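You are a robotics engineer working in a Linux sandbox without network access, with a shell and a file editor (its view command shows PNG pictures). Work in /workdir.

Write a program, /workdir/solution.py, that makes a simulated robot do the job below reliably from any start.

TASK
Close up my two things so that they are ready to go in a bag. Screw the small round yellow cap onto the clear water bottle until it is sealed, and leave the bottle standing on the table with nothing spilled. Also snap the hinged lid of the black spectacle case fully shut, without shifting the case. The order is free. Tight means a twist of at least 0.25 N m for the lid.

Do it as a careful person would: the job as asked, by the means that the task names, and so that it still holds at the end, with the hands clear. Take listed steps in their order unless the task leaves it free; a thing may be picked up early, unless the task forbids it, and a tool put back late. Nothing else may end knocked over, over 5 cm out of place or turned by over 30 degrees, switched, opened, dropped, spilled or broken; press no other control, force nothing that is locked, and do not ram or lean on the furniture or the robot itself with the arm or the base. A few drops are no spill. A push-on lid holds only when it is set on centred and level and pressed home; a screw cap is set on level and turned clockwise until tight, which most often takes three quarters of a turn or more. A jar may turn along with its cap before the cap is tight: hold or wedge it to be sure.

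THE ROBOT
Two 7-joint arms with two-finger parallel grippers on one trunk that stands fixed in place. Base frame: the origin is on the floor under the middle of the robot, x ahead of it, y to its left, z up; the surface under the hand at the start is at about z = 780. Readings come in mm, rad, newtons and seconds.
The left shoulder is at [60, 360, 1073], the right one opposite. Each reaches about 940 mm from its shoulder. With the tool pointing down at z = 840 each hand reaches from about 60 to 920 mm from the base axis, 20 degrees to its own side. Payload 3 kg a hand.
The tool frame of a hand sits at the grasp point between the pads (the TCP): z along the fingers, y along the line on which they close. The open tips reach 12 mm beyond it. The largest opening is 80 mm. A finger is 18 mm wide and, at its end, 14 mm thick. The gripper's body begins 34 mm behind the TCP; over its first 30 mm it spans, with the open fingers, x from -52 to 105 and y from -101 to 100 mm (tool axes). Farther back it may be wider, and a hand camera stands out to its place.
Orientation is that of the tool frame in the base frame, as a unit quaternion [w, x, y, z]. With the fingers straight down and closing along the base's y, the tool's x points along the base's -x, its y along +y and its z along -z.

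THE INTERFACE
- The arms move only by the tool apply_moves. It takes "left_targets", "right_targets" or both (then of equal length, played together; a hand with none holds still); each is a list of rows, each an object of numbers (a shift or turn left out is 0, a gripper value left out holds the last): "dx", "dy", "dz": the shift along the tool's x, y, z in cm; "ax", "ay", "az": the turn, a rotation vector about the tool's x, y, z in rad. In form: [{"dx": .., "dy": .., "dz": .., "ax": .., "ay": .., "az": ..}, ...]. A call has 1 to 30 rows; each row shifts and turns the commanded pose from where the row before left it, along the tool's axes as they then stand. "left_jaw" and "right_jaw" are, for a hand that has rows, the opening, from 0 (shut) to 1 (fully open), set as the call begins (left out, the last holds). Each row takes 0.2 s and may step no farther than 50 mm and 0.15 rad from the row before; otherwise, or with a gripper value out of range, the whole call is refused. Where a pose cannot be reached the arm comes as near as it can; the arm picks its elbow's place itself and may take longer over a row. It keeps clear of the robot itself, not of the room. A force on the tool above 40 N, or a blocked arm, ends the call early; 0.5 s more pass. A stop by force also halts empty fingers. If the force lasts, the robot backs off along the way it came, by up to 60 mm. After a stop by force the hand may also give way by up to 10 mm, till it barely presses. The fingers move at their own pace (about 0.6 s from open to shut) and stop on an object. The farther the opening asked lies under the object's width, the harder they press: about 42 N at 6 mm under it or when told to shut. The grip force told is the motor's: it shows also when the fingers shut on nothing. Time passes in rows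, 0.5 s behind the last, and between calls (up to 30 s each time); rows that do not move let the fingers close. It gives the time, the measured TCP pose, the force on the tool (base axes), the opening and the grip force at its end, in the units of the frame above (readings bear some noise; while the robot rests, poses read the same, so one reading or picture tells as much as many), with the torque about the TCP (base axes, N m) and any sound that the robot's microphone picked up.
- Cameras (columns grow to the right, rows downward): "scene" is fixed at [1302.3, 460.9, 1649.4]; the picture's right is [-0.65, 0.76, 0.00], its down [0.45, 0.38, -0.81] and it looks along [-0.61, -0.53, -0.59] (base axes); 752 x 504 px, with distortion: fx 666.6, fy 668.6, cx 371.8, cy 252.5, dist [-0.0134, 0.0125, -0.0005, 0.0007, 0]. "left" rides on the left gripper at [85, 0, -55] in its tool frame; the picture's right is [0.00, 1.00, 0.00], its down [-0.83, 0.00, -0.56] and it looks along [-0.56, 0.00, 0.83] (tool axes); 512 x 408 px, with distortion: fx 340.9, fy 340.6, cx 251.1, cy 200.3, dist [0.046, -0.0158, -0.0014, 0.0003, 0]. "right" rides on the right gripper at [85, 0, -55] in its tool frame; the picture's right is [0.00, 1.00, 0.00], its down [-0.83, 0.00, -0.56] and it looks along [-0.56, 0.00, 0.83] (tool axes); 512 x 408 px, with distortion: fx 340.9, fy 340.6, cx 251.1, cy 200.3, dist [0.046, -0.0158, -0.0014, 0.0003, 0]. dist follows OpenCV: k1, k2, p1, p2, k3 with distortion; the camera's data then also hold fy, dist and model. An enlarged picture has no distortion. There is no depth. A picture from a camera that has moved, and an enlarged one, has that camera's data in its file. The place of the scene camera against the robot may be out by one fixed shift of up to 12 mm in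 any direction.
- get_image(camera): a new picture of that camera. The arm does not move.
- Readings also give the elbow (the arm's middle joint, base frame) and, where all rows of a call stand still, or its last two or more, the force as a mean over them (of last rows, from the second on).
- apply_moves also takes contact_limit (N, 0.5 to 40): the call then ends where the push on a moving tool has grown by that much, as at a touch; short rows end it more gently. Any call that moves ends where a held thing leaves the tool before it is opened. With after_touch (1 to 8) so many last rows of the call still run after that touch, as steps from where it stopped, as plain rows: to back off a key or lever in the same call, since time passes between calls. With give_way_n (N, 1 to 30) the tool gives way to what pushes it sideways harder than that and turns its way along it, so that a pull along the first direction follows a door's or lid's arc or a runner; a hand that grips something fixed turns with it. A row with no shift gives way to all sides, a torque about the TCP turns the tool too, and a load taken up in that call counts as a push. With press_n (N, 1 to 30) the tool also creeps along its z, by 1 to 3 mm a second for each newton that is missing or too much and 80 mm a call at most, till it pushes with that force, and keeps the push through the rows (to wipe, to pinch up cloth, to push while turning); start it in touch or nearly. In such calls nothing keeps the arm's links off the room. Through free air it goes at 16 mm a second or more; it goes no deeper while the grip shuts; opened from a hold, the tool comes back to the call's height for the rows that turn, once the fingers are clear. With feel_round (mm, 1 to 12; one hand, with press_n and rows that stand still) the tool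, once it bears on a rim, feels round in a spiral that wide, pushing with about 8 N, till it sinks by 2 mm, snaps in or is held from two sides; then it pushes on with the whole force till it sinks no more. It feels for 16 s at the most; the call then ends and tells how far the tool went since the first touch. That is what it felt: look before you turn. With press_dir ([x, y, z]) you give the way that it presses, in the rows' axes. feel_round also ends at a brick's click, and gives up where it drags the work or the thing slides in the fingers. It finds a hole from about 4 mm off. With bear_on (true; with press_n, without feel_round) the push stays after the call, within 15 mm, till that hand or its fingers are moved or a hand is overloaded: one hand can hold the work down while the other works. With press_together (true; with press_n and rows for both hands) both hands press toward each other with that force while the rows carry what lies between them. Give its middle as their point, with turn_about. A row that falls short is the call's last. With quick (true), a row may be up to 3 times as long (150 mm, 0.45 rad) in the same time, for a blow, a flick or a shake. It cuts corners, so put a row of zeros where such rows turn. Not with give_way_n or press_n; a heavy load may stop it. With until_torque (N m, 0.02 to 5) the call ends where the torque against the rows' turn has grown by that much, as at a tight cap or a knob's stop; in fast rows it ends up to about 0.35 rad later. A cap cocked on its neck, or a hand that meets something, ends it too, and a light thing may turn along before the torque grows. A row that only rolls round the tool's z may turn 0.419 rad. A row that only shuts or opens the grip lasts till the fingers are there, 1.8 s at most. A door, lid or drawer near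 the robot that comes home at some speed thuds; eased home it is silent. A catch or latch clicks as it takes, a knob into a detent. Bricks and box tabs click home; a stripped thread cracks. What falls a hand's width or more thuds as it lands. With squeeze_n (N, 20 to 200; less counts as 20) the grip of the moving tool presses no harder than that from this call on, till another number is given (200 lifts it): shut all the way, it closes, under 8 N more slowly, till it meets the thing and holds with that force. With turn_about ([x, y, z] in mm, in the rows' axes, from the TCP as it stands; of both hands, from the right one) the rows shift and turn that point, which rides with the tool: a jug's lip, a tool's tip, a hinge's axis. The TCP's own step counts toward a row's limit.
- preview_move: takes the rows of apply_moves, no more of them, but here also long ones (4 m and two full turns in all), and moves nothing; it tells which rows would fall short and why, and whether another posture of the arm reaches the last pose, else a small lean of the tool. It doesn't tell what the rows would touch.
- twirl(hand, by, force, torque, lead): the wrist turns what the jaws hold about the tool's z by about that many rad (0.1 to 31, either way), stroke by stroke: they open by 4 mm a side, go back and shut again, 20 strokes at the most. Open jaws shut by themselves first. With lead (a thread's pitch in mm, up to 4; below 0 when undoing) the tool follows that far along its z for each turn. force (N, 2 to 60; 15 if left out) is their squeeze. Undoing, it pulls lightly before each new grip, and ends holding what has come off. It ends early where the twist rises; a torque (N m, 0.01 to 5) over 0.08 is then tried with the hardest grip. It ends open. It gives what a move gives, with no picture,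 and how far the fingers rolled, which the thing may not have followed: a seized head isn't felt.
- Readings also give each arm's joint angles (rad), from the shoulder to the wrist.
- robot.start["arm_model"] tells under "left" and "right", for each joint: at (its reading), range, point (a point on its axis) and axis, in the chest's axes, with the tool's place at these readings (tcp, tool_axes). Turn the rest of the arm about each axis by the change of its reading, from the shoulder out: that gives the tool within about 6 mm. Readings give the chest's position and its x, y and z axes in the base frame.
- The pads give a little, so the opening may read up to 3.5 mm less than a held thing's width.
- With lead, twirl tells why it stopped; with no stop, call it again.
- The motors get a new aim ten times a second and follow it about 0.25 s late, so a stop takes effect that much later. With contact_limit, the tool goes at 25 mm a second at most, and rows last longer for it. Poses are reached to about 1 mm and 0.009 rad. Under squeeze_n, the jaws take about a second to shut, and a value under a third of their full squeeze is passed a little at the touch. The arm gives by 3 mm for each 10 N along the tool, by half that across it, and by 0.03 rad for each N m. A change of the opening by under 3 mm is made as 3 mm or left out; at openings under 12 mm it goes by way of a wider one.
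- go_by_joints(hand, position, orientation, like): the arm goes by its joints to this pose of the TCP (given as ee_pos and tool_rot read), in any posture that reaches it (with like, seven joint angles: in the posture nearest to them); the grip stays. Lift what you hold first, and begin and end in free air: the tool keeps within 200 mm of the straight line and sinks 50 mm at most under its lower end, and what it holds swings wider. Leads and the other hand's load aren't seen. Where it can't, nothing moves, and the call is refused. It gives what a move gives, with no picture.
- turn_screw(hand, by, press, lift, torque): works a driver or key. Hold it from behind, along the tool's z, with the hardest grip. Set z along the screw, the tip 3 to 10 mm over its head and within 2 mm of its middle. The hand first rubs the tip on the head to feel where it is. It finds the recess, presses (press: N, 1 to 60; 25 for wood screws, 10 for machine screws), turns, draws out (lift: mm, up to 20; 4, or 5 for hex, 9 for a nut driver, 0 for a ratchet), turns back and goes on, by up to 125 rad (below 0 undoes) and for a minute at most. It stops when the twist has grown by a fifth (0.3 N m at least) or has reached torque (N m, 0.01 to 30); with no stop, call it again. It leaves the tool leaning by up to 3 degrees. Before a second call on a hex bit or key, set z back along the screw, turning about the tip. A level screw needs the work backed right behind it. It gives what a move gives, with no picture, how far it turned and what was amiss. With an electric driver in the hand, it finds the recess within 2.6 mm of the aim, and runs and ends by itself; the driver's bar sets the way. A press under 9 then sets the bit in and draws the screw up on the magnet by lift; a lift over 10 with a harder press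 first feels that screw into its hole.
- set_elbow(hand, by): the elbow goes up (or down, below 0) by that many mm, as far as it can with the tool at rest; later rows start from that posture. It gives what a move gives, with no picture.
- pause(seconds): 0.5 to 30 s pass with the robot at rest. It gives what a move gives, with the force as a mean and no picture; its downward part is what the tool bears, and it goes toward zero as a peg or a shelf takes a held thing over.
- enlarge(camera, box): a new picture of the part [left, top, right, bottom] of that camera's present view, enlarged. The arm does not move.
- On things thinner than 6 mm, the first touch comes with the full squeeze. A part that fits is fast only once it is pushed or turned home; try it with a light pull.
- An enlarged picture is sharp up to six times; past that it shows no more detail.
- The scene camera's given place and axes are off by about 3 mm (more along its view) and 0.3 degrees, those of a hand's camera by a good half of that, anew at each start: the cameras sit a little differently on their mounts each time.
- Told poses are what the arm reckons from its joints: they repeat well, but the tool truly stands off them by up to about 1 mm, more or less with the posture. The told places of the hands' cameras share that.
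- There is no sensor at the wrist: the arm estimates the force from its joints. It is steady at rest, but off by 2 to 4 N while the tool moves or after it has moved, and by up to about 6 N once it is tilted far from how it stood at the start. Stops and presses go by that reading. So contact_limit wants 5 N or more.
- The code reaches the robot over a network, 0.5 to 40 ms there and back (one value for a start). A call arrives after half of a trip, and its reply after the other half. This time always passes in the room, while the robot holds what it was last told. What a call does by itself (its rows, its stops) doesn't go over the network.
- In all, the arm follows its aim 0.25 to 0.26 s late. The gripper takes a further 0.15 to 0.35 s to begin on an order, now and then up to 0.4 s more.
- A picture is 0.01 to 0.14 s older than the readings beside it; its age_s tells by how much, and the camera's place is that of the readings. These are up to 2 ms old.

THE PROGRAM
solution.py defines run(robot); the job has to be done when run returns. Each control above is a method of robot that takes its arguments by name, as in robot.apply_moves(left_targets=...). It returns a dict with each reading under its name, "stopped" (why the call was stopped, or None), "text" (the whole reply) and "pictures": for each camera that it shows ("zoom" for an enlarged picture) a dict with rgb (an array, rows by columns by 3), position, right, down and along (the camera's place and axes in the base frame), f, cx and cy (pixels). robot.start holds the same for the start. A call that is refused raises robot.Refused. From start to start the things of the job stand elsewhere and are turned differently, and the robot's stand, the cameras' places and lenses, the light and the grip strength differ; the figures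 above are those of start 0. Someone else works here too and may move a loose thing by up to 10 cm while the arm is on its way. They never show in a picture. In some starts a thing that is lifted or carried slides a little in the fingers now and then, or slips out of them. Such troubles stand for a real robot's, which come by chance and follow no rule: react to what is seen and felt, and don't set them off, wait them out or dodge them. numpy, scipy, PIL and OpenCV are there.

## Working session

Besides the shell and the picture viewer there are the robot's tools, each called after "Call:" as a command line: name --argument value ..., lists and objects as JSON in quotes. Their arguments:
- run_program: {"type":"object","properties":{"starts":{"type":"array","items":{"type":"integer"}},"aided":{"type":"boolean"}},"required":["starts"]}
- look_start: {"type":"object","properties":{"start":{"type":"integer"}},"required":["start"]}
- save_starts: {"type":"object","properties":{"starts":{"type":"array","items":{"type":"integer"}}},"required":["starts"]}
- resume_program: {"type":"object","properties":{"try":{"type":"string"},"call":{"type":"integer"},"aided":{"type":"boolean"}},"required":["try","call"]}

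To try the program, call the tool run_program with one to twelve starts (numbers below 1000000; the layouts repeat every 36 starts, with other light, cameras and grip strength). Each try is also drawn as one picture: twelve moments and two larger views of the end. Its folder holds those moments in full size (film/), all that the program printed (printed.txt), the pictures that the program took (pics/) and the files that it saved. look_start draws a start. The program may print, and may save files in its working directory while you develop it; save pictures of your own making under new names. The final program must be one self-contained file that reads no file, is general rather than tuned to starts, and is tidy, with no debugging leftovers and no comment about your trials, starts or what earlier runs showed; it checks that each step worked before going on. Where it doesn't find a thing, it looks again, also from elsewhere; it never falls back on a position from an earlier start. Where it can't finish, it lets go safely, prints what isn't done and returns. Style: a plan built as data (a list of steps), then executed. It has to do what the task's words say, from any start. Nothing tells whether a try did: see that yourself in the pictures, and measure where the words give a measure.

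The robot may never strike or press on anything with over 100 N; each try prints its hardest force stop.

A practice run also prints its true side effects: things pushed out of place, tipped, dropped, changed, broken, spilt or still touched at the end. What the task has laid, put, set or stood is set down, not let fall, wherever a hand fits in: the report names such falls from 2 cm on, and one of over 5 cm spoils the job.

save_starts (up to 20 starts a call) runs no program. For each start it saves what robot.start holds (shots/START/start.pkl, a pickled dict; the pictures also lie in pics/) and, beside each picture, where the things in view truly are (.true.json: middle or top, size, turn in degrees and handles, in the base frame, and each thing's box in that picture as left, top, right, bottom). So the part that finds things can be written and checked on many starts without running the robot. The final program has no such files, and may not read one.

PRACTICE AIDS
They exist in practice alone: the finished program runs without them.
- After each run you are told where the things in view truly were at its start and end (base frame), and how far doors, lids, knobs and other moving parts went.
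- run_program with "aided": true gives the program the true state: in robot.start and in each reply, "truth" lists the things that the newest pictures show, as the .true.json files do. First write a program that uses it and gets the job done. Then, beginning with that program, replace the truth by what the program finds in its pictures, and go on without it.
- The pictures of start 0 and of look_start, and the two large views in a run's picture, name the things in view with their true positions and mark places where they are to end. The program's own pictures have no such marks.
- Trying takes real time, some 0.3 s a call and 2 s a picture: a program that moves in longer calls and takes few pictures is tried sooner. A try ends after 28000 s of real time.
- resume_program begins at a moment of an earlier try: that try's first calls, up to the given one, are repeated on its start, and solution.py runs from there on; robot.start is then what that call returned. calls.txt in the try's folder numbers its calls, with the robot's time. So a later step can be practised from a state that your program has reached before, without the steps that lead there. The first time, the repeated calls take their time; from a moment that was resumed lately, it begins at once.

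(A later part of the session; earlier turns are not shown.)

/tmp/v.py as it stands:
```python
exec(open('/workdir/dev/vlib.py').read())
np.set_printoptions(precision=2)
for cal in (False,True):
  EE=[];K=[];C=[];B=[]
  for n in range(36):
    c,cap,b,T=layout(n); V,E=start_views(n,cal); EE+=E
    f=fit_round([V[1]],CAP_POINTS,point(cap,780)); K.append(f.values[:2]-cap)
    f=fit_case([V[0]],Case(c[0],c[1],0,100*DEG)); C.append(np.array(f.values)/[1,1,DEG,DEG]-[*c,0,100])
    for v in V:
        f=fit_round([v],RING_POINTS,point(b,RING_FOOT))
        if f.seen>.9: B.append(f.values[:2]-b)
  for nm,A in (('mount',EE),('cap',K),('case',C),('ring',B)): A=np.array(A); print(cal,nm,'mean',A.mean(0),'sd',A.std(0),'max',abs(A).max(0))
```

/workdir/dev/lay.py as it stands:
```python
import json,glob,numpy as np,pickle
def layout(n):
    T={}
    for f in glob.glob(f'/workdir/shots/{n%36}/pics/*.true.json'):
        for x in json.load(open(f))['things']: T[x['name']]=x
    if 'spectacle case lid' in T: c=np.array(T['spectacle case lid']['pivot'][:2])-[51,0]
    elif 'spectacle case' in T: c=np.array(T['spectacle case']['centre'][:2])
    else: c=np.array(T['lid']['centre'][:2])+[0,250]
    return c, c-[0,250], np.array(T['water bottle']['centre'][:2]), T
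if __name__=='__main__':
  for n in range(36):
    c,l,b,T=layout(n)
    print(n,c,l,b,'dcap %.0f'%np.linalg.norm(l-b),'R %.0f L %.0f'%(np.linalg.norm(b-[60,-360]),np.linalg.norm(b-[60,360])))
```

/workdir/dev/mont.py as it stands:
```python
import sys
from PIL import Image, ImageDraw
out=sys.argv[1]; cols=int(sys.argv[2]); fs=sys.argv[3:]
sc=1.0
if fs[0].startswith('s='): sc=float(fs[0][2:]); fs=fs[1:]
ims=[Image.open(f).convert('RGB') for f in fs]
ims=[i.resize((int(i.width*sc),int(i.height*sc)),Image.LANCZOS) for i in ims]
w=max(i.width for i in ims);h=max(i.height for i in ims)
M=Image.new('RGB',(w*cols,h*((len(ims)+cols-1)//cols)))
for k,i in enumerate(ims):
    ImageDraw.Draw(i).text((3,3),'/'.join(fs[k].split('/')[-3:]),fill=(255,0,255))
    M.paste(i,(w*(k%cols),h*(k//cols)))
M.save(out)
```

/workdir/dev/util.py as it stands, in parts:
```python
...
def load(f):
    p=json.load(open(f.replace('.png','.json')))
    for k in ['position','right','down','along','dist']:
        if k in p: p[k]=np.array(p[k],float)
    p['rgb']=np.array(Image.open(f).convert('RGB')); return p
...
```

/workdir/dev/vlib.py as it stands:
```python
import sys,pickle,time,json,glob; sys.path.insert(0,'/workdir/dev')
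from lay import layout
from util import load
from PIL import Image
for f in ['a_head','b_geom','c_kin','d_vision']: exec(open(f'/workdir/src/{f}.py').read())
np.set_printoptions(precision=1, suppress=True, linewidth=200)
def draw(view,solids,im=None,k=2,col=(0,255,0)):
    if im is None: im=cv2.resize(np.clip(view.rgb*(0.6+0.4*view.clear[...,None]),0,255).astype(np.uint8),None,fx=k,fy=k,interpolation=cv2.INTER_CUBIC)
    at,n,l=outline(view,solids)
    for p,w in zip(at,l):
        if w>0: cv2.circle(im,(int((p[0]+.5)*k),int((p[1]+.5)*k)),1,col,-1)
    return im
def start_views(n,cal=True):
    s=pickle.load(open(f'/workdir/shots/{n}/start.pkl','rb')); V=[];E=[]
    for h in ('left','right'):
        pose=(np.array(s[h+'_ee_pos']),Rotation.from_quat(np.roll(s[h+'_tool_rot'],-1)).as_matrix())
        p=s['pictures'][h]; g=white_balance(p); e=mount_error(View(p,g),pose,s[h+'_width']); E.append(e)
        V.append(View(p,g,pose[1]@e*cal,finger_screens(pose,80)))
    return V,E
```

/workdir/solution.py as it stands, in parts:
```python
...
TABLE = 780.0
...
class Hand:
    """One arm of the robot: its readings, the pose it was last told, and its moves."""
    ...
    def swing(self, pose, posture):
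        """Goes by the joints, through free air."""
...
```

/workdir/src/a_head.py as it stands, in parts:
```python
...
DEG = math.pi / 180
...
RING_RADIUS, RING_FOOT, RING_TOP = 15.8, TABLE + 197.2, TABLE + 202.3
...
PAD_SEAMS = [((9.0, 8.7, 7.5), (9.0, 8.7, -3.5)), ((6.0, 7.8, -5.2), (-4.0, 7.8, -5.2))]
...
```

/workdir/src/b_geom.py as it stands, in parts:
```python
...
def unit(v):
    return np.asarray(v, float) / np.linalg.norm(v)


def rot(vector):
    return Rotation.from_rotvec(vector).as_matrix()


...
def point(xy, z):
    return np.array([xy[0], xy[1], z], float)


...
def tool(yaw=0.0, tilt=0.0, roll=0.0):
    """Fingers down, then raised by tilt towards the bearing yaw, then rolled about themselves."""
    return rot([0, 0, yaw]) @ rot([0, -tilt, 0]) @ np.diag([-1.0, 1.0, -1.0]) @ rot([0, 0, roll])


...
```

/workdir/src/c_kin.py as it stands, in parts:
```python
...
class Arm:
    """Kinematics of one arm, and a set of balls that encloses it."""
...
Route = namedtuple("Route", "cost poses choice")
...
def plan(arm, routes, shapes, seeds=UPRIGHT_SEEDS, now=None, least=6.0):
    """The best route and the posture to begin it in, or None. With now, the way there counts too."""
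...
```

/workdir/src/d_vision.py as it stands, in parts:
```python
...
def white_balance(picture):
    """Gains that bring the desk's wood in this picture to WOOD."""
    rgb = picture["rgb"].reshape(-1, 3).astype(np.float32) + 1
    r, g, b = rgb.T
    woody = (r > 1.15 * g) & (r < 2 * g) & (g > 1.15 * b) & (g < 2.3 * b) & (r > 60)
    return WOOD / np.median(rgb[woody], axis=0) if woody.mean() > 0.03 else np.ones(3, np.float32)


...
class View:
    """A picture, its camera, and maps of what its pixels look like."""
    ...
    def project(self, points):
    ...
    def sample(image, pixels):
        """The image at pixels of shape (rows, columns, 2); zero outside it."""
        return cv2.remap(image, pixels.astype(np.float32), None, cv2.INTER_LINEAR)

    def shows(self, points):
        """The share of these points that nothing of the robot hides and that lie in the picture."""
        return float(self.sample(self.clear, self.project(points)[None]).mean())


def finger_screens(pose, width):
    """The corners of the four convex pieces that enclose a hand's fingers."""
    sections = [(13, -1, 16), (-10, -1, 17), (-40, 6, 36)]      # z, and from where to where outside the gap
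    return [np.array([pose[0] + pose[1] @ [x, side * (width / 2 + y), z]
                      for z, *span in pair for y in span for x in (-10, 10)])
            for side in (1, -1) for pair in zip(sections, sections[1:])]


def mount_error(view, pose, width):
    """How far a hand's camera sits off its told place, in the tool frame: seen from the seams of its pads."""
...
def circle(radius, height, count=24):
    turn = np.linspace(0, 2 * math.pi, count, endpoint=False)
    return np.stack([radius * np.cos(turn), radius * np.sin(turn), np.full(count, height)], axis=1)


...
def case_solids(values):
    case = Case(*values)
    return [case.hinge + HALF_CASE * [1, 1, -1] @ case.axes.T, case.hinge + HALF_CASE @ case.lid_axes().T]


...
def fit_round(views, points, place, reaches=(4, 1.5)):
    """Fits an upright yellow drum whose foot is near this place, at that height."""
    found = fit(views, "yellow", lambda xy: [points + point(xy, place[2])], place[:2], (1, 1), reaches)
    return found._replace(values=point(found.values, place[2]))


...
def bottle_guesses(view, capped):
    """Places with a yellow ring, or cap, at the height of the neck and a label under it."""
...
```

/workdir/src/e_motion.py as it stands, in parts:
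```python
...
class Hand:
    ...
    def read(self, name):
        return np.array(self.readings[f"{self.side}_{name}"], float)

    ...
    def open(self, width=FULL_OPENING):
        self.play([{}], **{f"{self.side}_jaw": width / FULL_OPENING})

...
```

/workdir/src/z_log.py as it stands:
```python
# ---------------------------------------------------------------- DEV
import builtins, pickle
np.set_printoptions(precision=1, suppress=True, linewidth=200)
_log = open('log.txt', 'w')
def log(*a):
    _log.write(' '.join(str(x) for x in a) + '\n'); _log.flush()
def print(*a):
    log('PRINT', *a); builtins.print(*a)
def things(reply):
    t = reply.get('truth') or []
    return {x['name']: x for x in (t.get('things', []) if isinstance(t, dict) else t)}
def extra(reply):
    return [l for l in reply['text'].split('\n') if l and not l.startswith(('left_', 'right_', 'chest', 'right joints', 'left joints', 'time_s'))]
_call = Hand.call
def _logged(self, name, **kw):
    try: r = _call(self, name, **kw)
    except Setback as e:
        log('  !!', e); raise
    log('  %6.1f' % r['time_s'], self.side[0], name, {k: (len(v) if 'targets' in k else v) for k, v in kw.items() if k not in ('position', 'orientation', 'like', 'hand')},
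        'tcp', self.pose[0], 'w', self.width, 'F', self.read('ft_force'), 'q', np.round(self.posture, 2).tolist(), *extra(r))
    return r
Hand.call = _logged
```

View /workdir/start0/pics/000_scene.png

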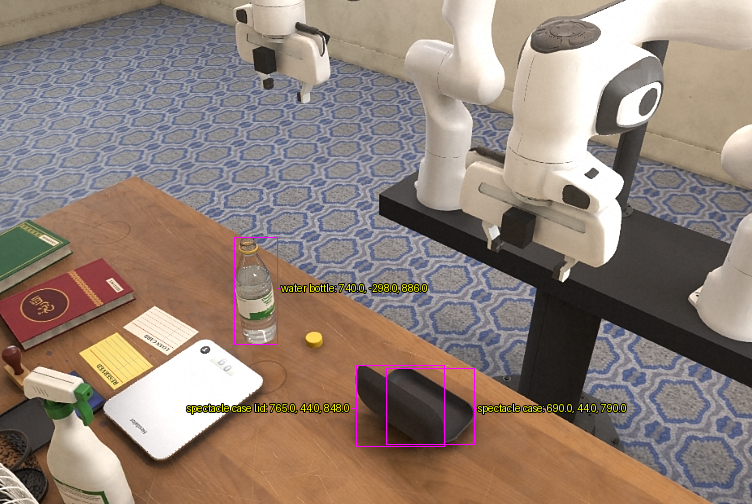

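```bash
cd /workdir && python dev/lay.py && time python /tmp/v.py && nproc && python dev/mont.py /tmp/m.png 4 s=0.75 shots/{0,5,10,17}/pics/000_left.png shots/{0,5,10,17}/pics/000_right.png
```

```text
0 [690.  44.] [ 690. -206.] [ 740. -298.] dcap 105 R 683 L 946
1 [791. 200.] [791. -50.] [865. -58.] dcap 74 R 860 L 907
2 [690. 283.] [690.  33.] [905. -88.] dcap 247 R 888 L 956
3 [556. 100.] [ 556. -150.] [811. 118.] dcap 370 R 890 L 789
4 [740.  34.] [ 740. -216.] [874.  -7.] dcap 248 R 887 L 893
5 [690. 299.] [690.  49.] [872. 143.] dcap 205 R 955 L 840
6 [729. 200.] [729. -50.] [856. -35.] dcap 128 R 860 L 889
7 [790. 261.] [790.  11.] [790. 130.] dcap 119 R 879 L 765
8 [740. 258.] [740.   8.] [942. 115.] dcap 229 R 1002 L 915
9 [690. 266.] [690.  16.] [616.  81.] dcap 98 R 710 L 622
10 [740. 102.] [ 740. -148.] [ 649. -143.] dcap 91 R 628 L 775
11 [705. 200.] [705. -50.] [708.  29.] dcap 79 R 756 L 728
12 [740.   7.] [ 740. -243.] [ 810. -200.] dcap 82 R 767 L 936
13 [782. 200.] [782. -50.] [905.   9.] dcap 136 R 922 L 915
14 [690. 151.] [690. -99.] [848. 118.] dcap 268 R 922 L 824
15 [690. 100.] [ 690. -150.] [839. -18.] dcap 199 R 851 L 866
16 [690. 223.] [690. -27.] [621.  82.] dcap 129 R 714 L 626
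17 [790. 220.] [790. -30.] [943. 171.] dcap 253 R 1030 L 903
18 [740. 187.] [740. -63.] [ 776. -205.] dcap 146 R 733 L 912
19 [690.  87.] [ 690. -163.] [885. 117.] dcap 341 R 953 L 860
20 [690. 314.] [690.  64.] [626.  56.] dcap 64 R 702 L 642
21 [740. 245.] [740.  -5.] [ 705. -121.] dcap 121 R 688 L 805
22 [690. 247.] [690.  -3.] [795.  17.] dcap 107 R 826 L 811
23 [740.  19.] [ 740. -231.] [ 631. -152.] dcap 135 R 608 L 767
24 [690. 352.] [690. 102.] [749.  25.] dcap 97 R 789 L 766
25 [690. 306.] [690.  56.] [775. -43.] dcap 130 R 782 L 821
26 [653. 150.] [ 653. -100.] [811. 105.] dcap 259 R 883 L 793
27 [706. 200.] [706. -50.] [848. -52.] dcap 142 R 846 L 889
28 [778. 150.] [ 778. -100.] [702.  -6.] dcap 121 R 733 L 739
29 [540. 135.] [ 540. -115.] [865. -19.] dcap 339 R 874 L 890
30 [599. 200.] [599. -50.] [813. -21.] dcap 216 R 826 L 844
31 [740. 185.] [740. -65.] [ 841. -160.] dcap 139 R 806 L 938
32 [690.  31.] [ 690. -219.] [880. -14.] dcap 280 R 890 L 901
33 [690. 224.] [690. -26.] [600.   6.] dcap 96 R 652 L 646
34 [740. 251.] [740.   1.] [632.  37.] dcap 114 R 696 L 657
35 [740. 260.] [740.  10.] [843. -95.] dcap 147 R 827 L 906
False mount mean [-1.18  0.13  1.47] sd [1.49 1.14 1.59] max [5.55 3.15 6.  ]
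False cap mean [-0.93 -0.44] sd [1.82 1.68] max [6.89 4.35]
False case mean [-0.67 -0.63  0.13  0.88] sd [2.46 1.94 0.23 0.98] max [6.18 4.58 0.5  2.79]
False ring mean [ 0.1  -0.31] sd [5.06 1.46] max [20.66  3.32]
True mount mean [-1.18  0.13  1.47] sd [1.49 1.14 1.59] max [5.55 3.15 6.  ]
True cap mean [-0.18 -0.73] sd [1.17 0.8 ] max [3.11 2.07]
True case mean [-0.77  0.07  0.21  0.07] sd [1.54 1.   0.23 0.62] max [3.77 2.25 0.76 1.74]
True ring mean [-1.59 -0.72] sd [1.94 0.92] max [5.8 2.1]
2
real	0m12.073s
user	0m10.773s
sys	0m1.609s
```

View /tmp/m.png

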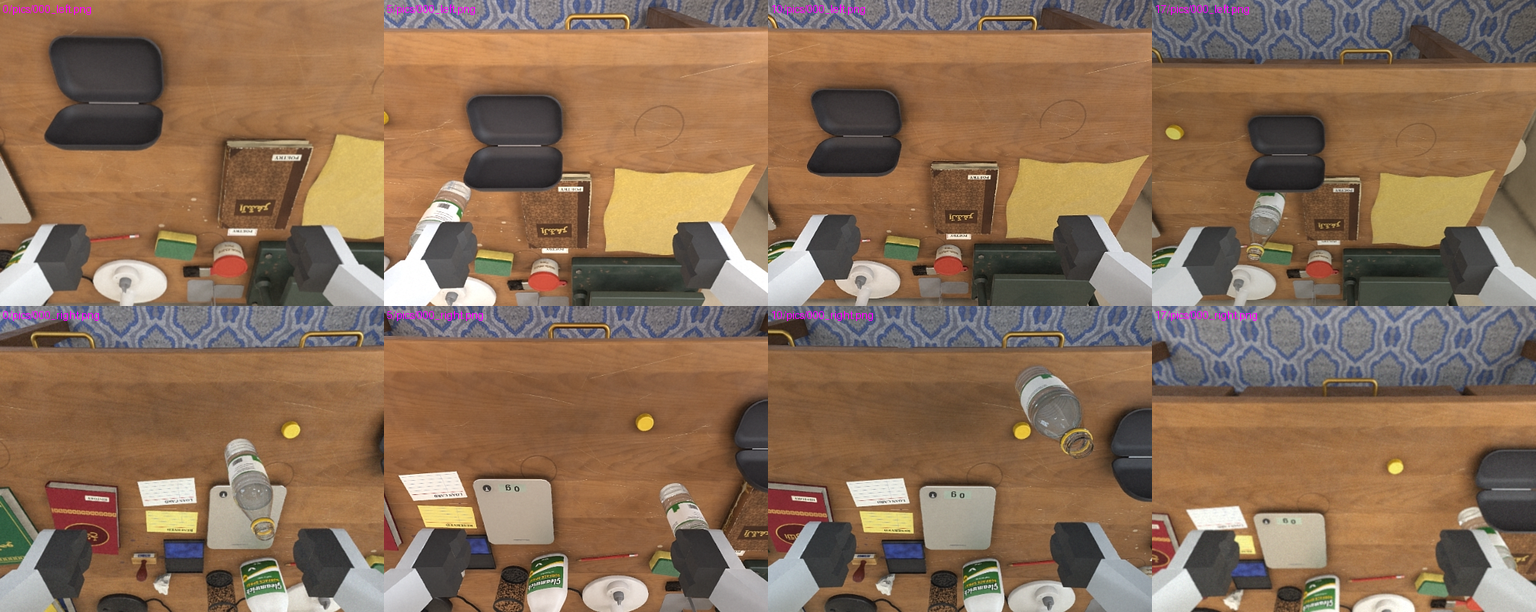

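```bash
cd /workdir && sed -i 's/^PAD_SEAMS = .*/PAD_SEAMS = [((10.2, 8.7, 6.0), (10.2, 8.7, -5.0)), ((7.2, 7.8, -6.7), (-2.8, 7.8, -6.7))]/' src/a_head.py && python /tmp/v.py | tail -4
cat > /tmp/cov.py <<'E'
exec(open('/workdir/dev/vlib.py').read())
exec(open('/workdir/src/f_routes.py').read())
s=pickle.load(open('/workdir/shots/0/start.pkl','rb'))
print(s.keys())
def fake(pose,w=80):
    p=dict(s['pictures']['left']); P,R=pose
    p.update(position=P+R@[85,0,-55],right=R@[0,1,0],down=R@unit([-.83,0,-.56]),along=R@unit([-.56,0,.83]))
    return View(p,np.ones(3),0,finger_screens(pose,w))
rng=np.random.default_rng(0)
L=[layout(n)[:3] for n in range(36)]
def cover(v):
    o=[]
    for c,cap,b in L:
      for k in range(4):
        d=rot([0,0,k*1.7+c[1]])[:2,0]*100*(k>0)
        o.append((v.shows(RING_POINTS+point(b+d,RING_FOOT))>.99, v.shows(CAP_POINTS+point(cap+d,780))>.99, v.shows(np.vstack(case_solids((*(c+d),0,100*DEG))))>.95))
    return np.array(o)
arms={h:Arm(h,s) for h in ('left','right')}
for h,ys,yaws in (('left',(260,320),(-.2,-.35,-.5)),('right',(-230,-290),(.2,.35,.5))):
  res=[]
  for x in (440,500,560):
   for y in ys:
    for z in (1230,1300,1370):
     for yaw in yaws:
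      for t in (0,.1,.2):
        pose=(np.array([x,y,z]),tool(yaw,t)); c=cover(fake(pose)).mean(0)
        res.append((round(c[0]+c[1]*(1 if h=='right' else .3)+c[2]*(1 if h=='left' else .3),3),x,y,z,yaw,t,np.round(c,2).tolist()))
  for z in (1230,1300,1370):
    for r in sorted([r for r in res if r[3]==z],reverse=True)[:3]:
        p=plan(arms[h],[Route(0,[(np.array(r[1:4],float),tool(r[4],r[5]))],None)],[])
        print(h,r,p and np.round(p.posture,2).tolist())
E
python /tmp/cov.py
```

```text
True mount mean [ 0.01  0.13 -0.03] sd [1.49 1.14 1.6 ] max [4.3  3.15 4.55]
True cap mean [-0.59 -0.32] sd [1.16 0.82] max [3.23 1.92]
True case mean [-1.07 -0.32  0.17  0.69] sd [1.57 0.97 0.19 0.64] max [4.19 2.02 0.54 2.31]
True ring mean [-0.96 -0.48] sd [1.67 0.6 ] max [4.91 1.48]
dict_keys(['stopped', 'text', 'time_s', 'left_ee_pos', 'left_tool_rot', 'left_ft_force', 'left_torque', 'left_width', 'left_grip_force', 'left_joint angles', 'left_elbow', 'right_ee_pos', 'right_tool_rot', 'right_ft_force', 'right_torque', 'right_width', 'right_grip_force', 'right_joint angles', 'right_elbow', 'chest position', 'chest axes', 'pictures', 'arm_model'])
left (np.float64(2.154), 440, 260, 1230, -0.5, 0.2, [0.88, 1.0, 0.97]) [0.25, -0.64, -0.01, 2.32, 0.05, 1.27, -0.27]
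left (np.float64(2.131), 440, 260, 1230, -0.5, 0.1, [0.84, 0.99, 0.99]) [0.28, -0.58, -0.02, 2.25, 0.01, 1.38, -0.24]
left (np.float64(2.099), 440, 320, 1230, -0.5, 0.2, [0.8, 1.0, 1.0]) [0.04, -0.67, 0.01, 2.34, 0.1, 1.3, -0.46]
left (np.float64(2.217), 440, 260, 1300, -0.35, 0.2, [0.94, 1.0, 0.98]) [0.25, -0.61, 0.0, 2.12, 0.02, 1.43, -0.1]
left (np.float64(2.217), 440, 260, 1300, -0.5, 0.1, [0.92, 1.0, 1.0]) [0.27, -0.54, -0.02, 2.04, 0.01, 1.55, -0.24]
left (np.float64(2.21), 440, 260, 1300, -0.5, 0.2, [0.97, 1.0, 0.94]) [0.24, -0.6, -0.01, 2.11, 0.05, 1.44, -0.27]
left (np.float64(2.251), 440, 320, 1370, -0.5, 0.2, [0.99, 1.0, 0.97]) [-0.01, -0.55, 0.04, 1.88, 0.11, 1.63, -0.46]
left (np.float64(2.251), 440, 260, 1370, -0.5, 0.1, [0.97, 1.0, 0.99]) [0.27, -0.46, -0.02, 1.78, 0.02, 1.72, -0.24]
left (np.float64(2.244), 440, 260, 1370, -0.35, 0.1, [0.95, 1.0, 0.99]) [0.27, -0.46, -0.01, 1.78, 0.0, 1.72, -0.09]
right (np.float64(2.212), 440, -230, 1230, 0.5, 0.2, [0.97, 1.0, 0.8]) [0.29, -0.62, 0.02, 2.31, 0.05, 1.26, -0.21]
right (np.float64(2.169), 500, -230, 1230, 0.5, 0.2, [0.94, 0.98, 0.82]) [0.28, -0.44, -0.01, 2.17, 0.04, 1.22, -0.24]
right (np.float64(2.116), 440, -230, 1230, 0.35, 0.2, [0.9, 0.99, 0.76]) [0.35, -0.62, -0.01, 2.31, -0.0, 1.25, -0.02]
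right (np.float64(2.289), 440, -230, 1300, 0.5, 0.2, [1.0, 0.99, 0.99]) [0.28, -0.58, 0.02, 2.1, 0.05, 1.43, -0.2]
right (np.float64(2.273), 500, -230, 1300, 0.5, 0.2, [1.0, 0.98, 0.98]) [0.27, -0.41, -0.0, 1.96, 0.05, 1.4, -0.23]
right (np.float64(2.265), 440, -290, 1300, 0.5, 0.2, [0.98, 1.0, 0.95]) [0.21, -0.62, -0.04, 2.12, 0.04, 1.45, -0.33]
right (np.float64(2.3), 440, -290, 1370, 0.5, 0.2, [1.0, 1.0, 1.0]) [0.2, -0.54, -0.04, 1.88, 0.04, 1.62, -0.32]
right (np.float64(2.288), 440, -230, 1370, 0.5, 0.1, [1.0, 1.0, 0.96]) [0.3, -0.44, 0.01, 1.76, 0.02, 1.72, -0.18]
right (np.float64(2.286), 500, -230, 1370, 0.5, 0.1, [1.0, 0.99, 1.0]) [0.29, -0.27, -0.01, 1.61, 0.02, 1.7, -0.22]
```

```bash
cd /workdir
cat > build.sh <<'E'
#!/bin/bash
# build.sh [dev] [extra.py]
cd /workdir
cat src/[a-y]_*.py > solution.py
if [ "$1" = dev ]; then cat src/z_log.py >> solution.py; fi
if [ -n "$2" ]; then cat $2 >> solution.py; fi
python -m py_compile solution.py
E
chmod +x build.sh
cat > /tmp/x.py <<'E'
def run(robot):
    rd = dict(robot.start)
    H = [Hand(s, robot, rd) for s in ('left', 'right')]
    park = {'left': (np.array([450., 280, 1300]), tool(-.5, .15)), 'right': (np.array([450., -270, 1300]), tool(.5, .2))}
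    out = dict(start=robot.start, wide={}, zoom=[])
    for h in H:
        p = plan(h.arm, [Route(0, [park[h.side]], None)], [], now=h.posture)
        h.swing(park[h.side], p.posture)
    T = {}
    for h in H:
        g = white_balance(robot.start['pictures'][h.side])
        r = robot.get_image(camera=h.side); T.update(things(r))
        out['wide'][h.side] = (r['pictures'][h.side], h.pose, h.width)
        v = View(r['pictures'][h.side], g, 0, finger_screens(h.pose, h.width))
        rough = sorted([fit_round([v], RING_POINTS, p) for p in bottle_guesses(v, False)], key=lambda f: -f.quality * f.seen)[:3]
        places = [f.values for f in rough] + [point(T[n]['centre'], z) for n, z in (('water bottle', RING_FOOT), ('lid', TABLE)) if n in T]
        for p in places:
            c = v.project(p); s = 42
            c = np.clip(c, s, [512 - s, 408 - s])
            z = robot.enlarge(camera=h.side, box=[int(c[0] - s), int(c[1] - s), int(c[0] + s), int(c[1] + s)])
            out['zoom'].append((h.side, p, z['pictures']['zoom']))
    out['T'] = T
    pickle.dump(out, open('data.pkl', 'wb'))
E
./build.sh dev /tmp/x.py
```

```text
(no output)
```

Call:
run_program --starts '[0,2,5,10,12,17,20,31]' --aided true

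```text
start 0: the program ran to its end; ended at 4 s after 12 calls; force stops 0; side effects: none; picture: runs/016_start0/film.png
truly, at the start (base frame, mm): water bottle middle [740.0, -298.0, 886.0], turned -172.0 degrees; spectacle case lid middle [765.0, 44.0, 848.0], turned to 100.0 degrees (shut 0.0, open 100.0); spectacle case middle [690.0, 44.0, 790.0], turned -90.0 degrees
truly, at the end (base frame, mm): water bottle middle [740.0, -298.0, 886.0], turned -172.0 degrees; spectacle case lid middle [765.0, 44.0, 848.0], turned to 100.0 degrees (shut 0.0, open 100.0)
truly, parts that move: spectacle case lid turns from 0 (shut) to 100 (open) degrees: 100 at the start, 100 to 100 on the way, 100 at the end

start 2: the program ran to its end; ended at 4 s after 12 calls; force stops 0; side effects: none; picture: runs/016_start2/film.png
truly, at the start (base frame, mm): water bottle middle [905.0, -88.0, 886.0], turned -102.0 degrees; spectacle case lid middle [765.0, 283.0, 848.0], turned to 100.0 degrees (shut 0.0, open 100.0)
truly, at the end (base frame, mm): water bottle middle [905.0, -88.0, 886.0], turned -102.0 degrees; spectacle case lid middle [765.0, 283.0, 848.0], turned to 100.0 degrees (shut 0.0, open 100.0)
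truly, parts that move: spectacle case lid turns from 0 (shut) to 100 (open) degrees: 100 at the start, 100 to 100 on the way, 100 at the end

start 5: the program ran to its end; ended at 4 s after 12 calls; force stops 0; side effects: none; picture: runs/016_start5/film.png
truly, at the start (base frame, mm): water bottle middle [872.0, 143.0, 886.0], turned 133.0 degrees; spectacle case lid middle [765.0, 299.0, 848.0], turned to 100.0 degrees (shut 0.0, open 100.0); spectacle case middle [690.0, 299.0, 790.0], turned -90.0 degrees; lid middle [690.0, 49.0, 786.0], turned -90.0 degrees
truly, at the end (base frame, mm): water bottle middle [872.0, 143.0, 886.0], turned 133.0 degrees; spectacle case lid middle [765.0, 299.0, 848.0], turned to 100.0 degrees (shut 0.0, open 100.0)
truly, parts that move: spectacle case lid turns from 0 (shut) to 100 (open) degrees: 100 at the start, 100 to 100 on the way, 100 at the end

start 10: the program ran to its end; ended at 4 s after 12 calls; force stops 0; side effects: none; picture: runs/016_start10/film.png
truly, at the start (base frame, mm): water bottle middle [649.0, -143.0, 886.0], turned 94.0 degrees; spectacle case lid middle [815.0, 102.0, 848.0], turned to 100.0 degrees (shut 0.0, open 100.0); lid middle [740.0, -148.0, 786.0], turned -90.0 degrees
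truly, at the end (base frame, mm): water bottle middle [649.0, -143.0, 886.0], turned 94.0 degrees; spectacle case lid middle [815.0, 102.0, 848.0], turned to 100.0 degrees (shut 0.0, open 100.0)
truly, parts that move: spectacle case lid turns from 0 (shut) to 100 (open) degrees: 100 at the start, 100 to 100 on the way, 100 at the end

start 12: the program ran to its end; ended at 4 s after 12 calls; force stops 0; side effects: none; picture: runs/016_start12/film.png
truly, at the start (base frame, mm): water bottle middle [810.0, -200.0, 886.0], turned 2.0 degrees; spectacle case lid middle [815.0, 7.0, 848.0], turned to 100.0 degrees (shut 0.0, open 100.0); spectacle case middle [740.0, 7.0, 790.0], turned -90.0 degrees; lid middle [740.0, -243.0, 786.0], turned -90.0 degrees
truly, at the end (base frame, mm): water bottle middle [810.0, -200.0, 886.0], turned 2.0 degrees; spectacle case lid middle [815.0, 7.0, 848.0], turned to 100.0 degrees (shut 0.0, open 100.0)
truly, parts that move: spectacle case lid turns from 0 (shut) to 100 (open) degrees: 100 at the start, 100 to 100 on the way, 100 at the end

start 17: the program ran to its end; ended at 4 s after 12 calls; force stops 0; side effects: none; picture: runs/016_start17/film.png
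truly, at the start (base frame, mm): water bottle middle [943.0, 171.0, 886.0], turned -48.0 degrees; spectacle case lid middle [865.0, 220.0, 848.0], turned to 100.0 degrees (shut 0.0, open 100.0)
truly, at the end (base frame, mm): water bottle middle [943.0, 171.0, 886.0], turned -48.0 degrees; spectacle case lid middle [865.0, 220.0, 848.0], turned to 100.0 degrees (shut 0.0, open 100.0)
truly, parts that move: spectacle case lid turns from 0 (shut) to 100 (open) degrees: 100 at the start, 100 to 100 on the way, 100 at the end

start 20: the program ran to its end; ended at 4 s after 12 calls; force stops 0; side effects: none; picture: runs/016_start20/film.png
truly, at the start (base frame, mm): water bottle middle [626.0, 56.0, 886.0], turned -4.0 degrees; spectacle case lid middle [765.0, 314.0, 848.0], turned to 100.0 degrees (shut 0.0, open 100.0); spectacle case middle [690.0, 314.0, 790.0], turned -90.0 degrees
truly, at the end (base frame, mm): water bottle middle [626.0, 56.0, 886.0], turned -4.0 degrees; spectacle case lid middle [765.0, 314.0, 848.0], turned to 100.0 degrees (shut 0.0, open 100.0)
truly, parts that move: spectacle case lid turns from 0 (shut) to 100 (open) degrees: 100 at the start, 100 to 100 on the way, 100 at the end

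start 31: the program ran to its end; ended at 3 s after 12 calls; force stops 0; side effects: none; picture: runs/016_start31/film.png
truly, at the start (base frame, mm): water bottle middle [841.0, -160.0, 886.0], turned -180.0 degrees; spectacle case lid middle [815.0, 185.0, 848.0], turned to 100.0 degrees (shut 0.0, open 100.0)
truly, at the end (base frame, mm): water bottle middle [841.0, -160.0, 886.0], turned -180.0 degrees; spectacle case lid middle [815.0, 185.0, 848.0], turned to 100.0 degrees (shut 0.0, open 100.0)
truly, parts that move: spectacle case lid turns from 0 (shut) to 100 (open) degrees: 100 at the start, 100 to 100 on the way, 100 at the end
```

```bash
cd /workdir && cat > /tmp/d.py <<'E'
exec(open('/workdir/dev/vlib.py').read())
rows=[];W=[]
for n in (0,2,5,10,12,17,20,31):
    D=pickle.load(open(f'runs/016_start{n}/data.pkl','rb')); s=D['start']; c,cap,b,T=layout(n)
    G={};E={}
    for h in ('left','right'):
        pose=(np.array(s[h+'_ee_pos']),Rotation.from_quat(np.roll(s[h+'_tool_rot'],-1)).as_matrix())
        p=s['pictures'][h]; G[h]=white_balance(p); E[h]=mount_error(View(p,G[h]),pose,80)
        W.append(cv2.resize(np.clip(D['wide'][h][0]['rgb']*G[h],0,255).astype(np.uint8),(384,306)))
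    ims=[]
    for h,p,z in D['zoom']:
        pose=D['wide'][h][1]
        v=View(z,G[h],pose[1]@E[h],finger_screens(pose,80))
        pts=RING_POINTS if p[2]>900 else CAP_POINTS
        f=fit_round([v],pts,p,(4,1.5))
        fill=v.sample(v.maps['yellow'],v.project(np.vstack([circle(r,pts[:,2].max()) for r in (3,6)])+f.values)[None]).mean()
        e=f.values[:2]-(b if p[2]>900 else cap)
        print(n,h,'ring' if p[2]>900 else 'cap','TRUE' if np.hypot(*e)<12 else '-',e,'q %.2f seen %.2f fill %.2f'%(f.quality,f.seen,fill),z['rgb'].shape)
        ims.append(cv2.resize(draw(v,[pts+f.values],k=1),(150,150),interpolation=cv2.INTER_AREA))
    rows.append(np.hstack(ims+[np.zeros((150,150,3),np.uint8)]*(10-len(ims))))
Image.fromarray(np.vstack(rows)).save('/tmp/m.png')
Image.fromarray(np.vstack([np.hstack(W[i:i+4]) for i in range(0,16,4)])).save('/tmp/w.png')
E
python /tmp/d.py | awk '$4=="TRUE" || $0 ~ /q (0\.[5-9]|1\.)/'
```

```text
0 left ring - [ 333.7 -191.7] q 0.61 seen 0.69 fill 0.73 (410, 512, 3)
0 left ring - [ 333.6 -191.9] q 0.60 seen 0.70 fill 0.73 (410, 512, 3)
0 left ring TRUE [0. 0.] q 0.00 seen 0.00 fill 0.00 (410, 512, 3)
0 right ring TRUE [2.9 0.4] q 0.78 seen 1.00 fill 0.01 (410, 512, 3)
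0 right ring TRUE [3.  0.4] q 0.77 seen 1.00 fill 0.01 (410, 512, 3)
2 left ring - [ 182.9 -415.2] q 0.56 seen 0.75 fill 0.72 (410, 512, 3)
2 left ring TRUE [ 4.1 -5. ] q 0.64 seen 1.00 fill 0.03 (410, 512, 3)
2 left ring TRUE [ 4.  -5.2] q 0.63 seen 1.00 fill 0.03 (410, 512, 3)
2 right ring TRUE [2.6 1.6] q 0.61 seen 1.00 fill 0.01 (410, 512, 3)
2 right ring TRUE [2.8 1.7] q 0.59 seen 1.00 fill 0.01 (410, 512, 3)
5 left ring TRUE [2.1 1.3] q 0.89 seen 1.00 fill 0.01 (410, 512, 3)
5 left ring TRUE [2.2 1.3] q 0.80 seen 1.00 fill 0.01 (410, 512, 3)
5 right ring TRUE [1.6 1.4] q 0.69 seen 1.00 fill 0.02 (410, 512, 3)
5 right ring TRUE [1.4 1.4] q 0.72 seen 1.00 fill 0.02 (410, 512, 3)
10 left ring TRUE [-1.1  1. ] q 0.66 seen 1.00 fill 0.02 (410, 512, 3)
10 left ring TRUE [-1.   1.2] q 0.66 seen 1.00 fill 0.02 (410, 512, 3)
10 right ring TRUE [ 0.5 -0.4] q 0.69 seen 1.00 fill 0.00 (410, 512, 3)
10 right ring - [ 287.7 -113.9] q 0.50 seen 1.00 fill 0.04 (410, 512, 3)
10 right ring TRUE [ 0.7 -0.5] q 0.66 seen 1.00 fill 0.00 (410, 512, 3)
12 left ring TRUE [ 1.6 -0.6] q 0.64 seen 0.85 fill 0.07 (410, 512, 3)
12 right ring TRUE [-1.4 -0.8] q 0.77 seen 1.00 fill 0.00 (410, 512, 3)
12 right ring TRUE [-1.3 -0.8] q 0.77 seen 1.00 fill 0.00 (410, 512, 3)
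17 left ring TRUE [-2.6 -0.3] q 0.66 seen 1.00 fill 0.02 (410, 512, 3)
17 right ring TRUE [1.4 1.6] q 0.64 seen 1.00 fill 0.04 (410, 512, 3)
17 right ring TRUE [1.2 1.3] q 0.58 seen 1.00 fill 0.03 (410, 512, 3)
20 left ring TRUE [-0.  -1.7] q 0.70 seen 1.00 fill 0.00 (410, 512, 3)
20 left ring TRUE [-0.  -1.6] q 0.69 seen 1.00 fill 0.00 (410, 512, 3)
20 right ring - [ 273.9 -312.6] q 0.50 seen 1.00 fill 0.05 (410, 512, 3)
20 right ring TRUE [1.5 2.4] q 0.86 seen 1.00 fill 0.01 (410, 512, 3)
20 right ring TRUE [1.5 2.2] q 0.91 seen 1.00 fill 0.01 (410, 512, 3)
31 left ring TRUE [-1.1 -2.5] q 0.61 seen 1.00 fill 0.03 (410, 512, 3)
31 left ring TRUE [-1.1 -2.6] q 0.61 seen 1.00 fill 0.02 (410, 512, 3)
31 right ring TRUE [-1.3 -1.4] q 0.75 seen 1.00 fill 0.00 (410, 512, 3)
31 right ring TRUE [-1.3 -1.5] q 0.70 seen 1.00 fill 0.00 (410, 512, 3)
```

View /tmp/m.png

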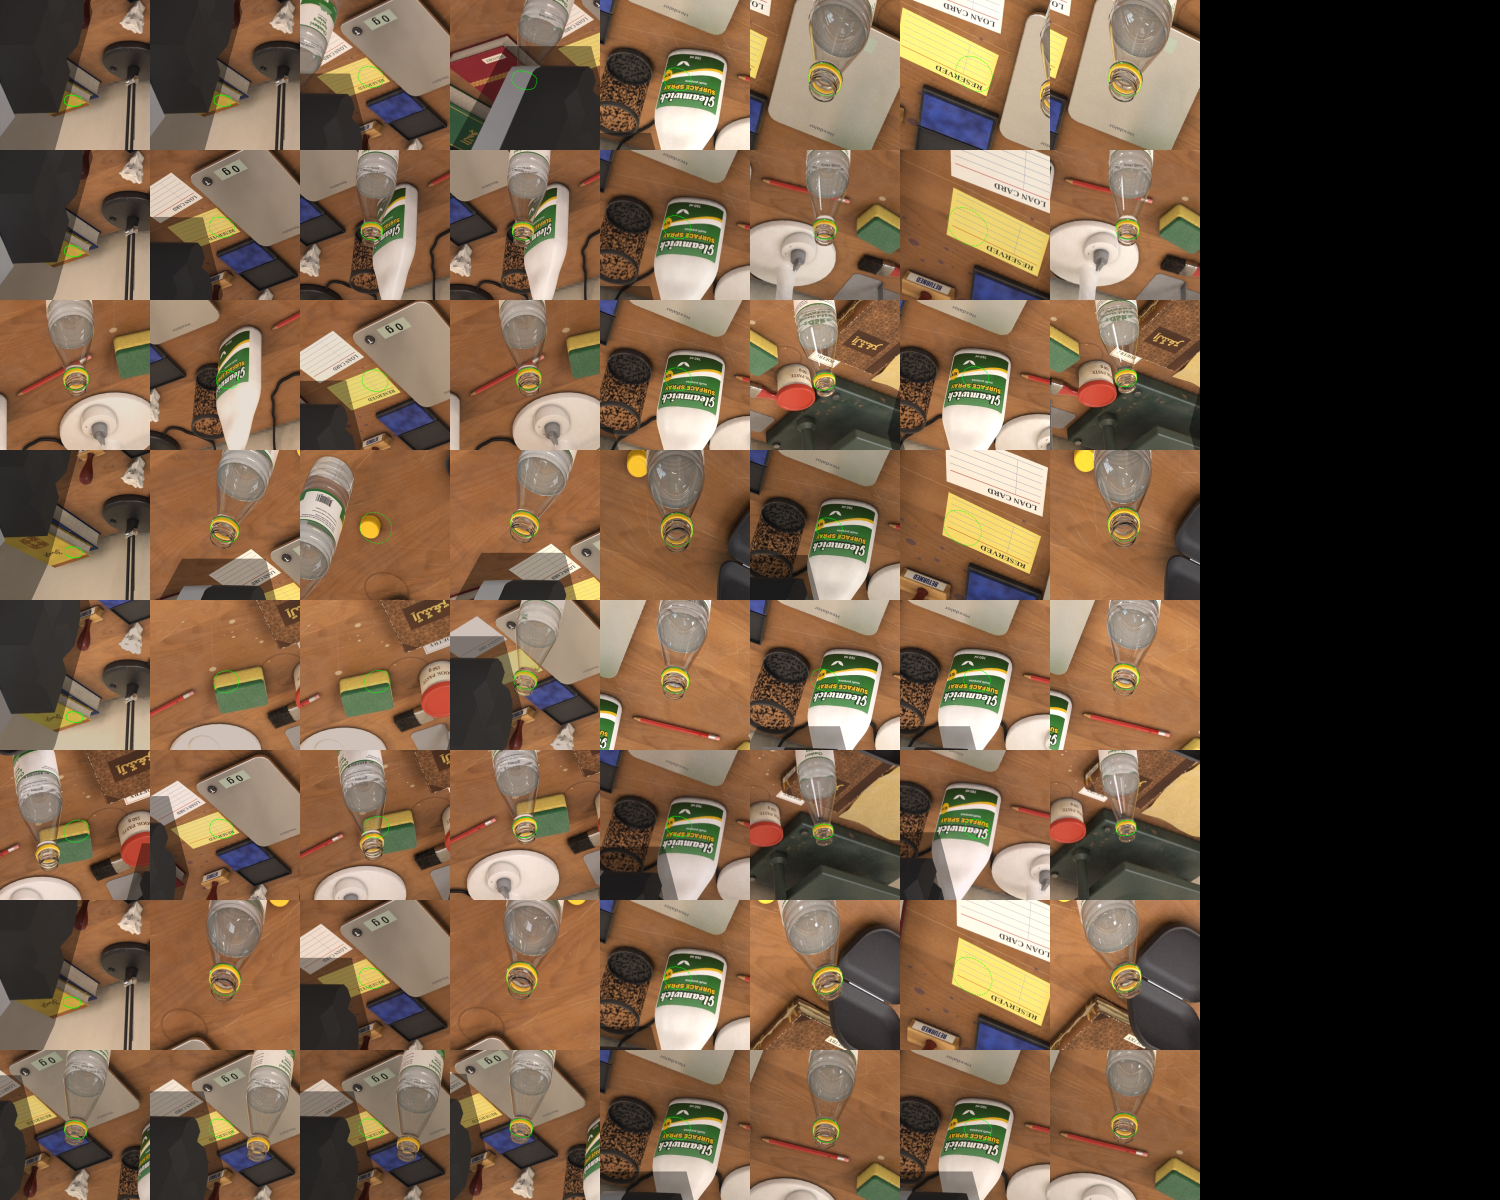

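View /tmp/w.png

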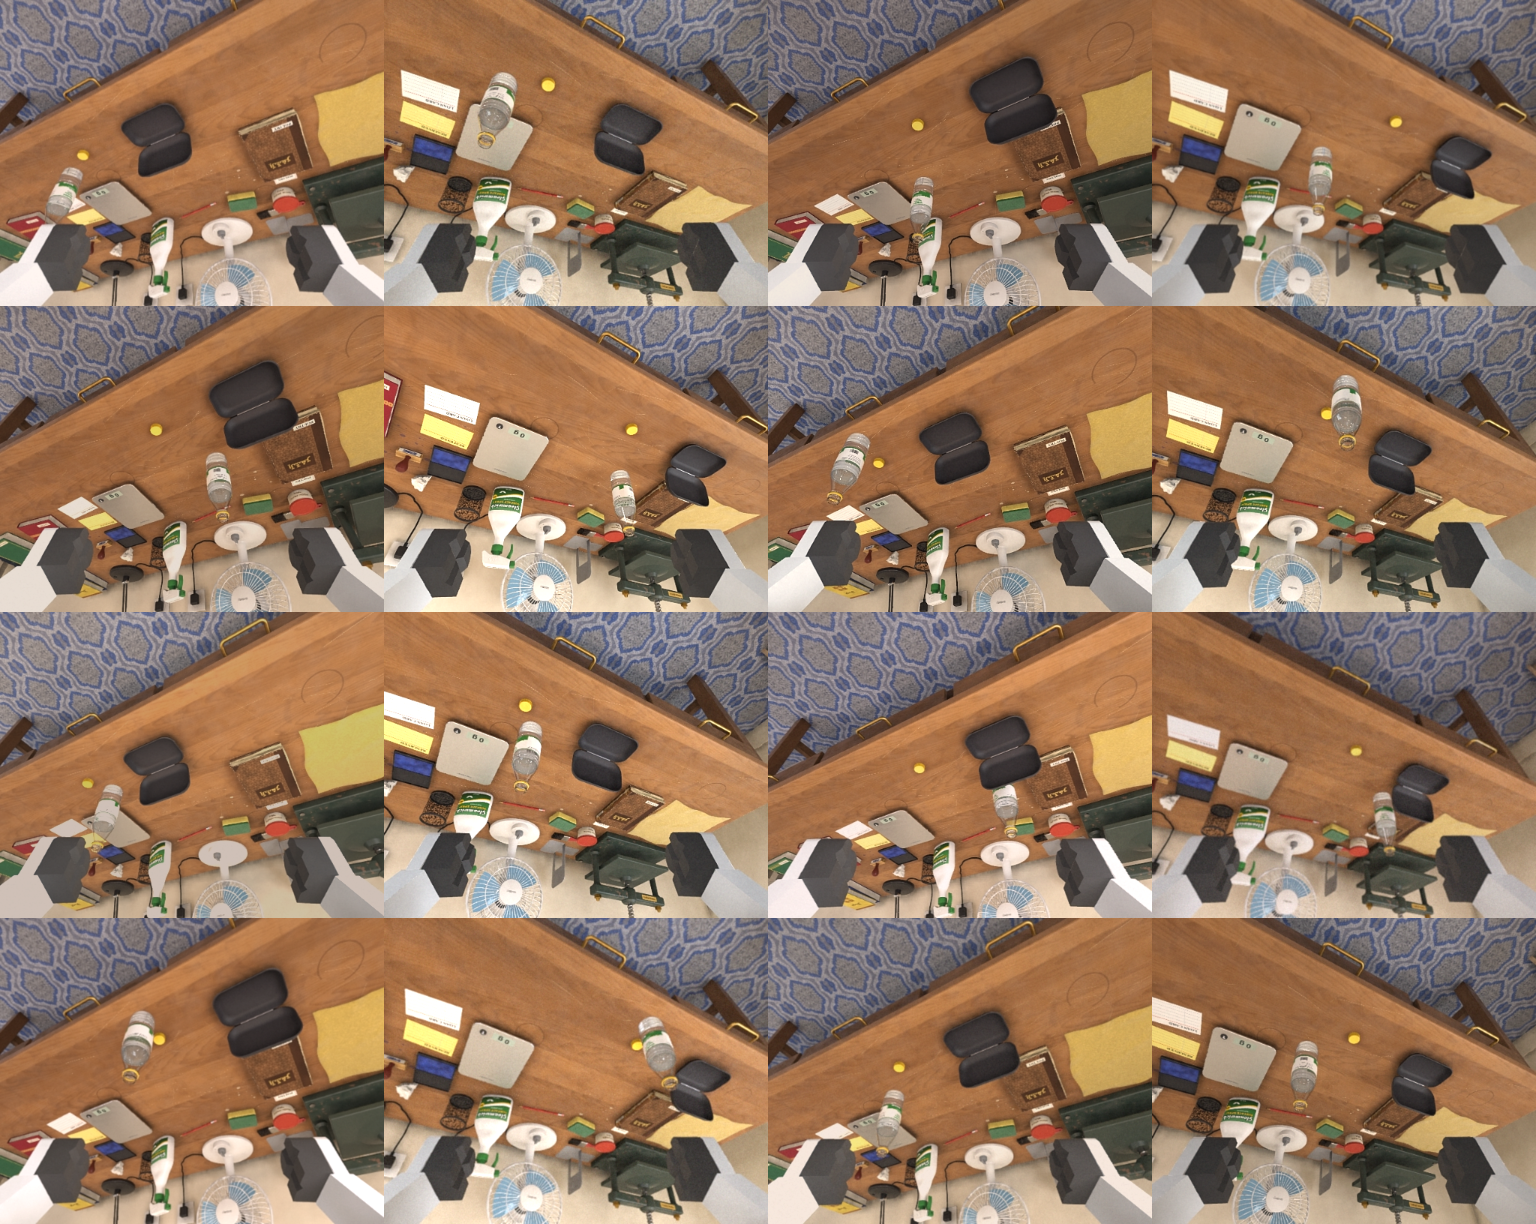

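```bash
cd /workdir && cat > /tmp/d2.py <<'E'
exec(open('/workdir/dev/vlib.py').read())
def loadD(n,run='016'):
    D=pickle.load(open(f'runs/{run}_start{n}/data.pkl','rb')); s=D['start']
    G={};E={};V=[]
    for h in ('left','right'):
        pose=(np.array(s[h+'_ee_pos']),Rotation.from_quat(np.roll(s[h+'_tool_rot'],-1)).as_matrix())
        p=s['pictures'][h]; G[h]=white_balance(p); E[h]=mount_error(View(p,G[h]),pose,80)
        p,pose,w=D['wide'][h]; V.append(View(p,G[h],pose[1]@E[h],finger_screens(pose,80)))
    Z=[(p,View(z,G[h],D['wide'][h][1][1]@E[h],finger_screens(D['wide'][h][1],80))) for h,p,z in D['zoom']]
    return V,Z
E
cat > /tmp/d3.py <<'E'
exec(open('/tmp/d2.py').read())
A=[];B=[]
for n in (2,10,12,17,20,31):
    V,Z=loadD(n); b=layout(n)[2]
    p,v=Z[-1]; f=fit_round([v],RING_POINTS,p); c=v.project(f.values).astype(int)
    cr=lambda im:cv2.resize(im[c[1]-70:c[1]+70,c[0]-70:c[0]+70],(252,252),interpolation=cv2.INTER_CUBIC)
    A.append(cr(draw(v,[RING_POINTS+f.values],k=1))); B.append(cr(np.repeat((v.maps['yellow']*255).astype(np.uint8)[...,None],3,2)))
C=[]
for n in (2,12,17):
    V,Z=loadD(n)
    for v in V[:1] if n==12 else V[1:]: C.append(cv2.resize(np.stack([v.maps['yellow'],v.maps['label'],v.maps['black']],-1)*255,(504,402)).astype(np.uint8))
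Image.fromarray(np.vstack([np.hstack(A),np.hstack(B),np.hstack(C)])).save('/tmp/m.png')
E
python /tmp/d3.py
```

```text
(no output)
```

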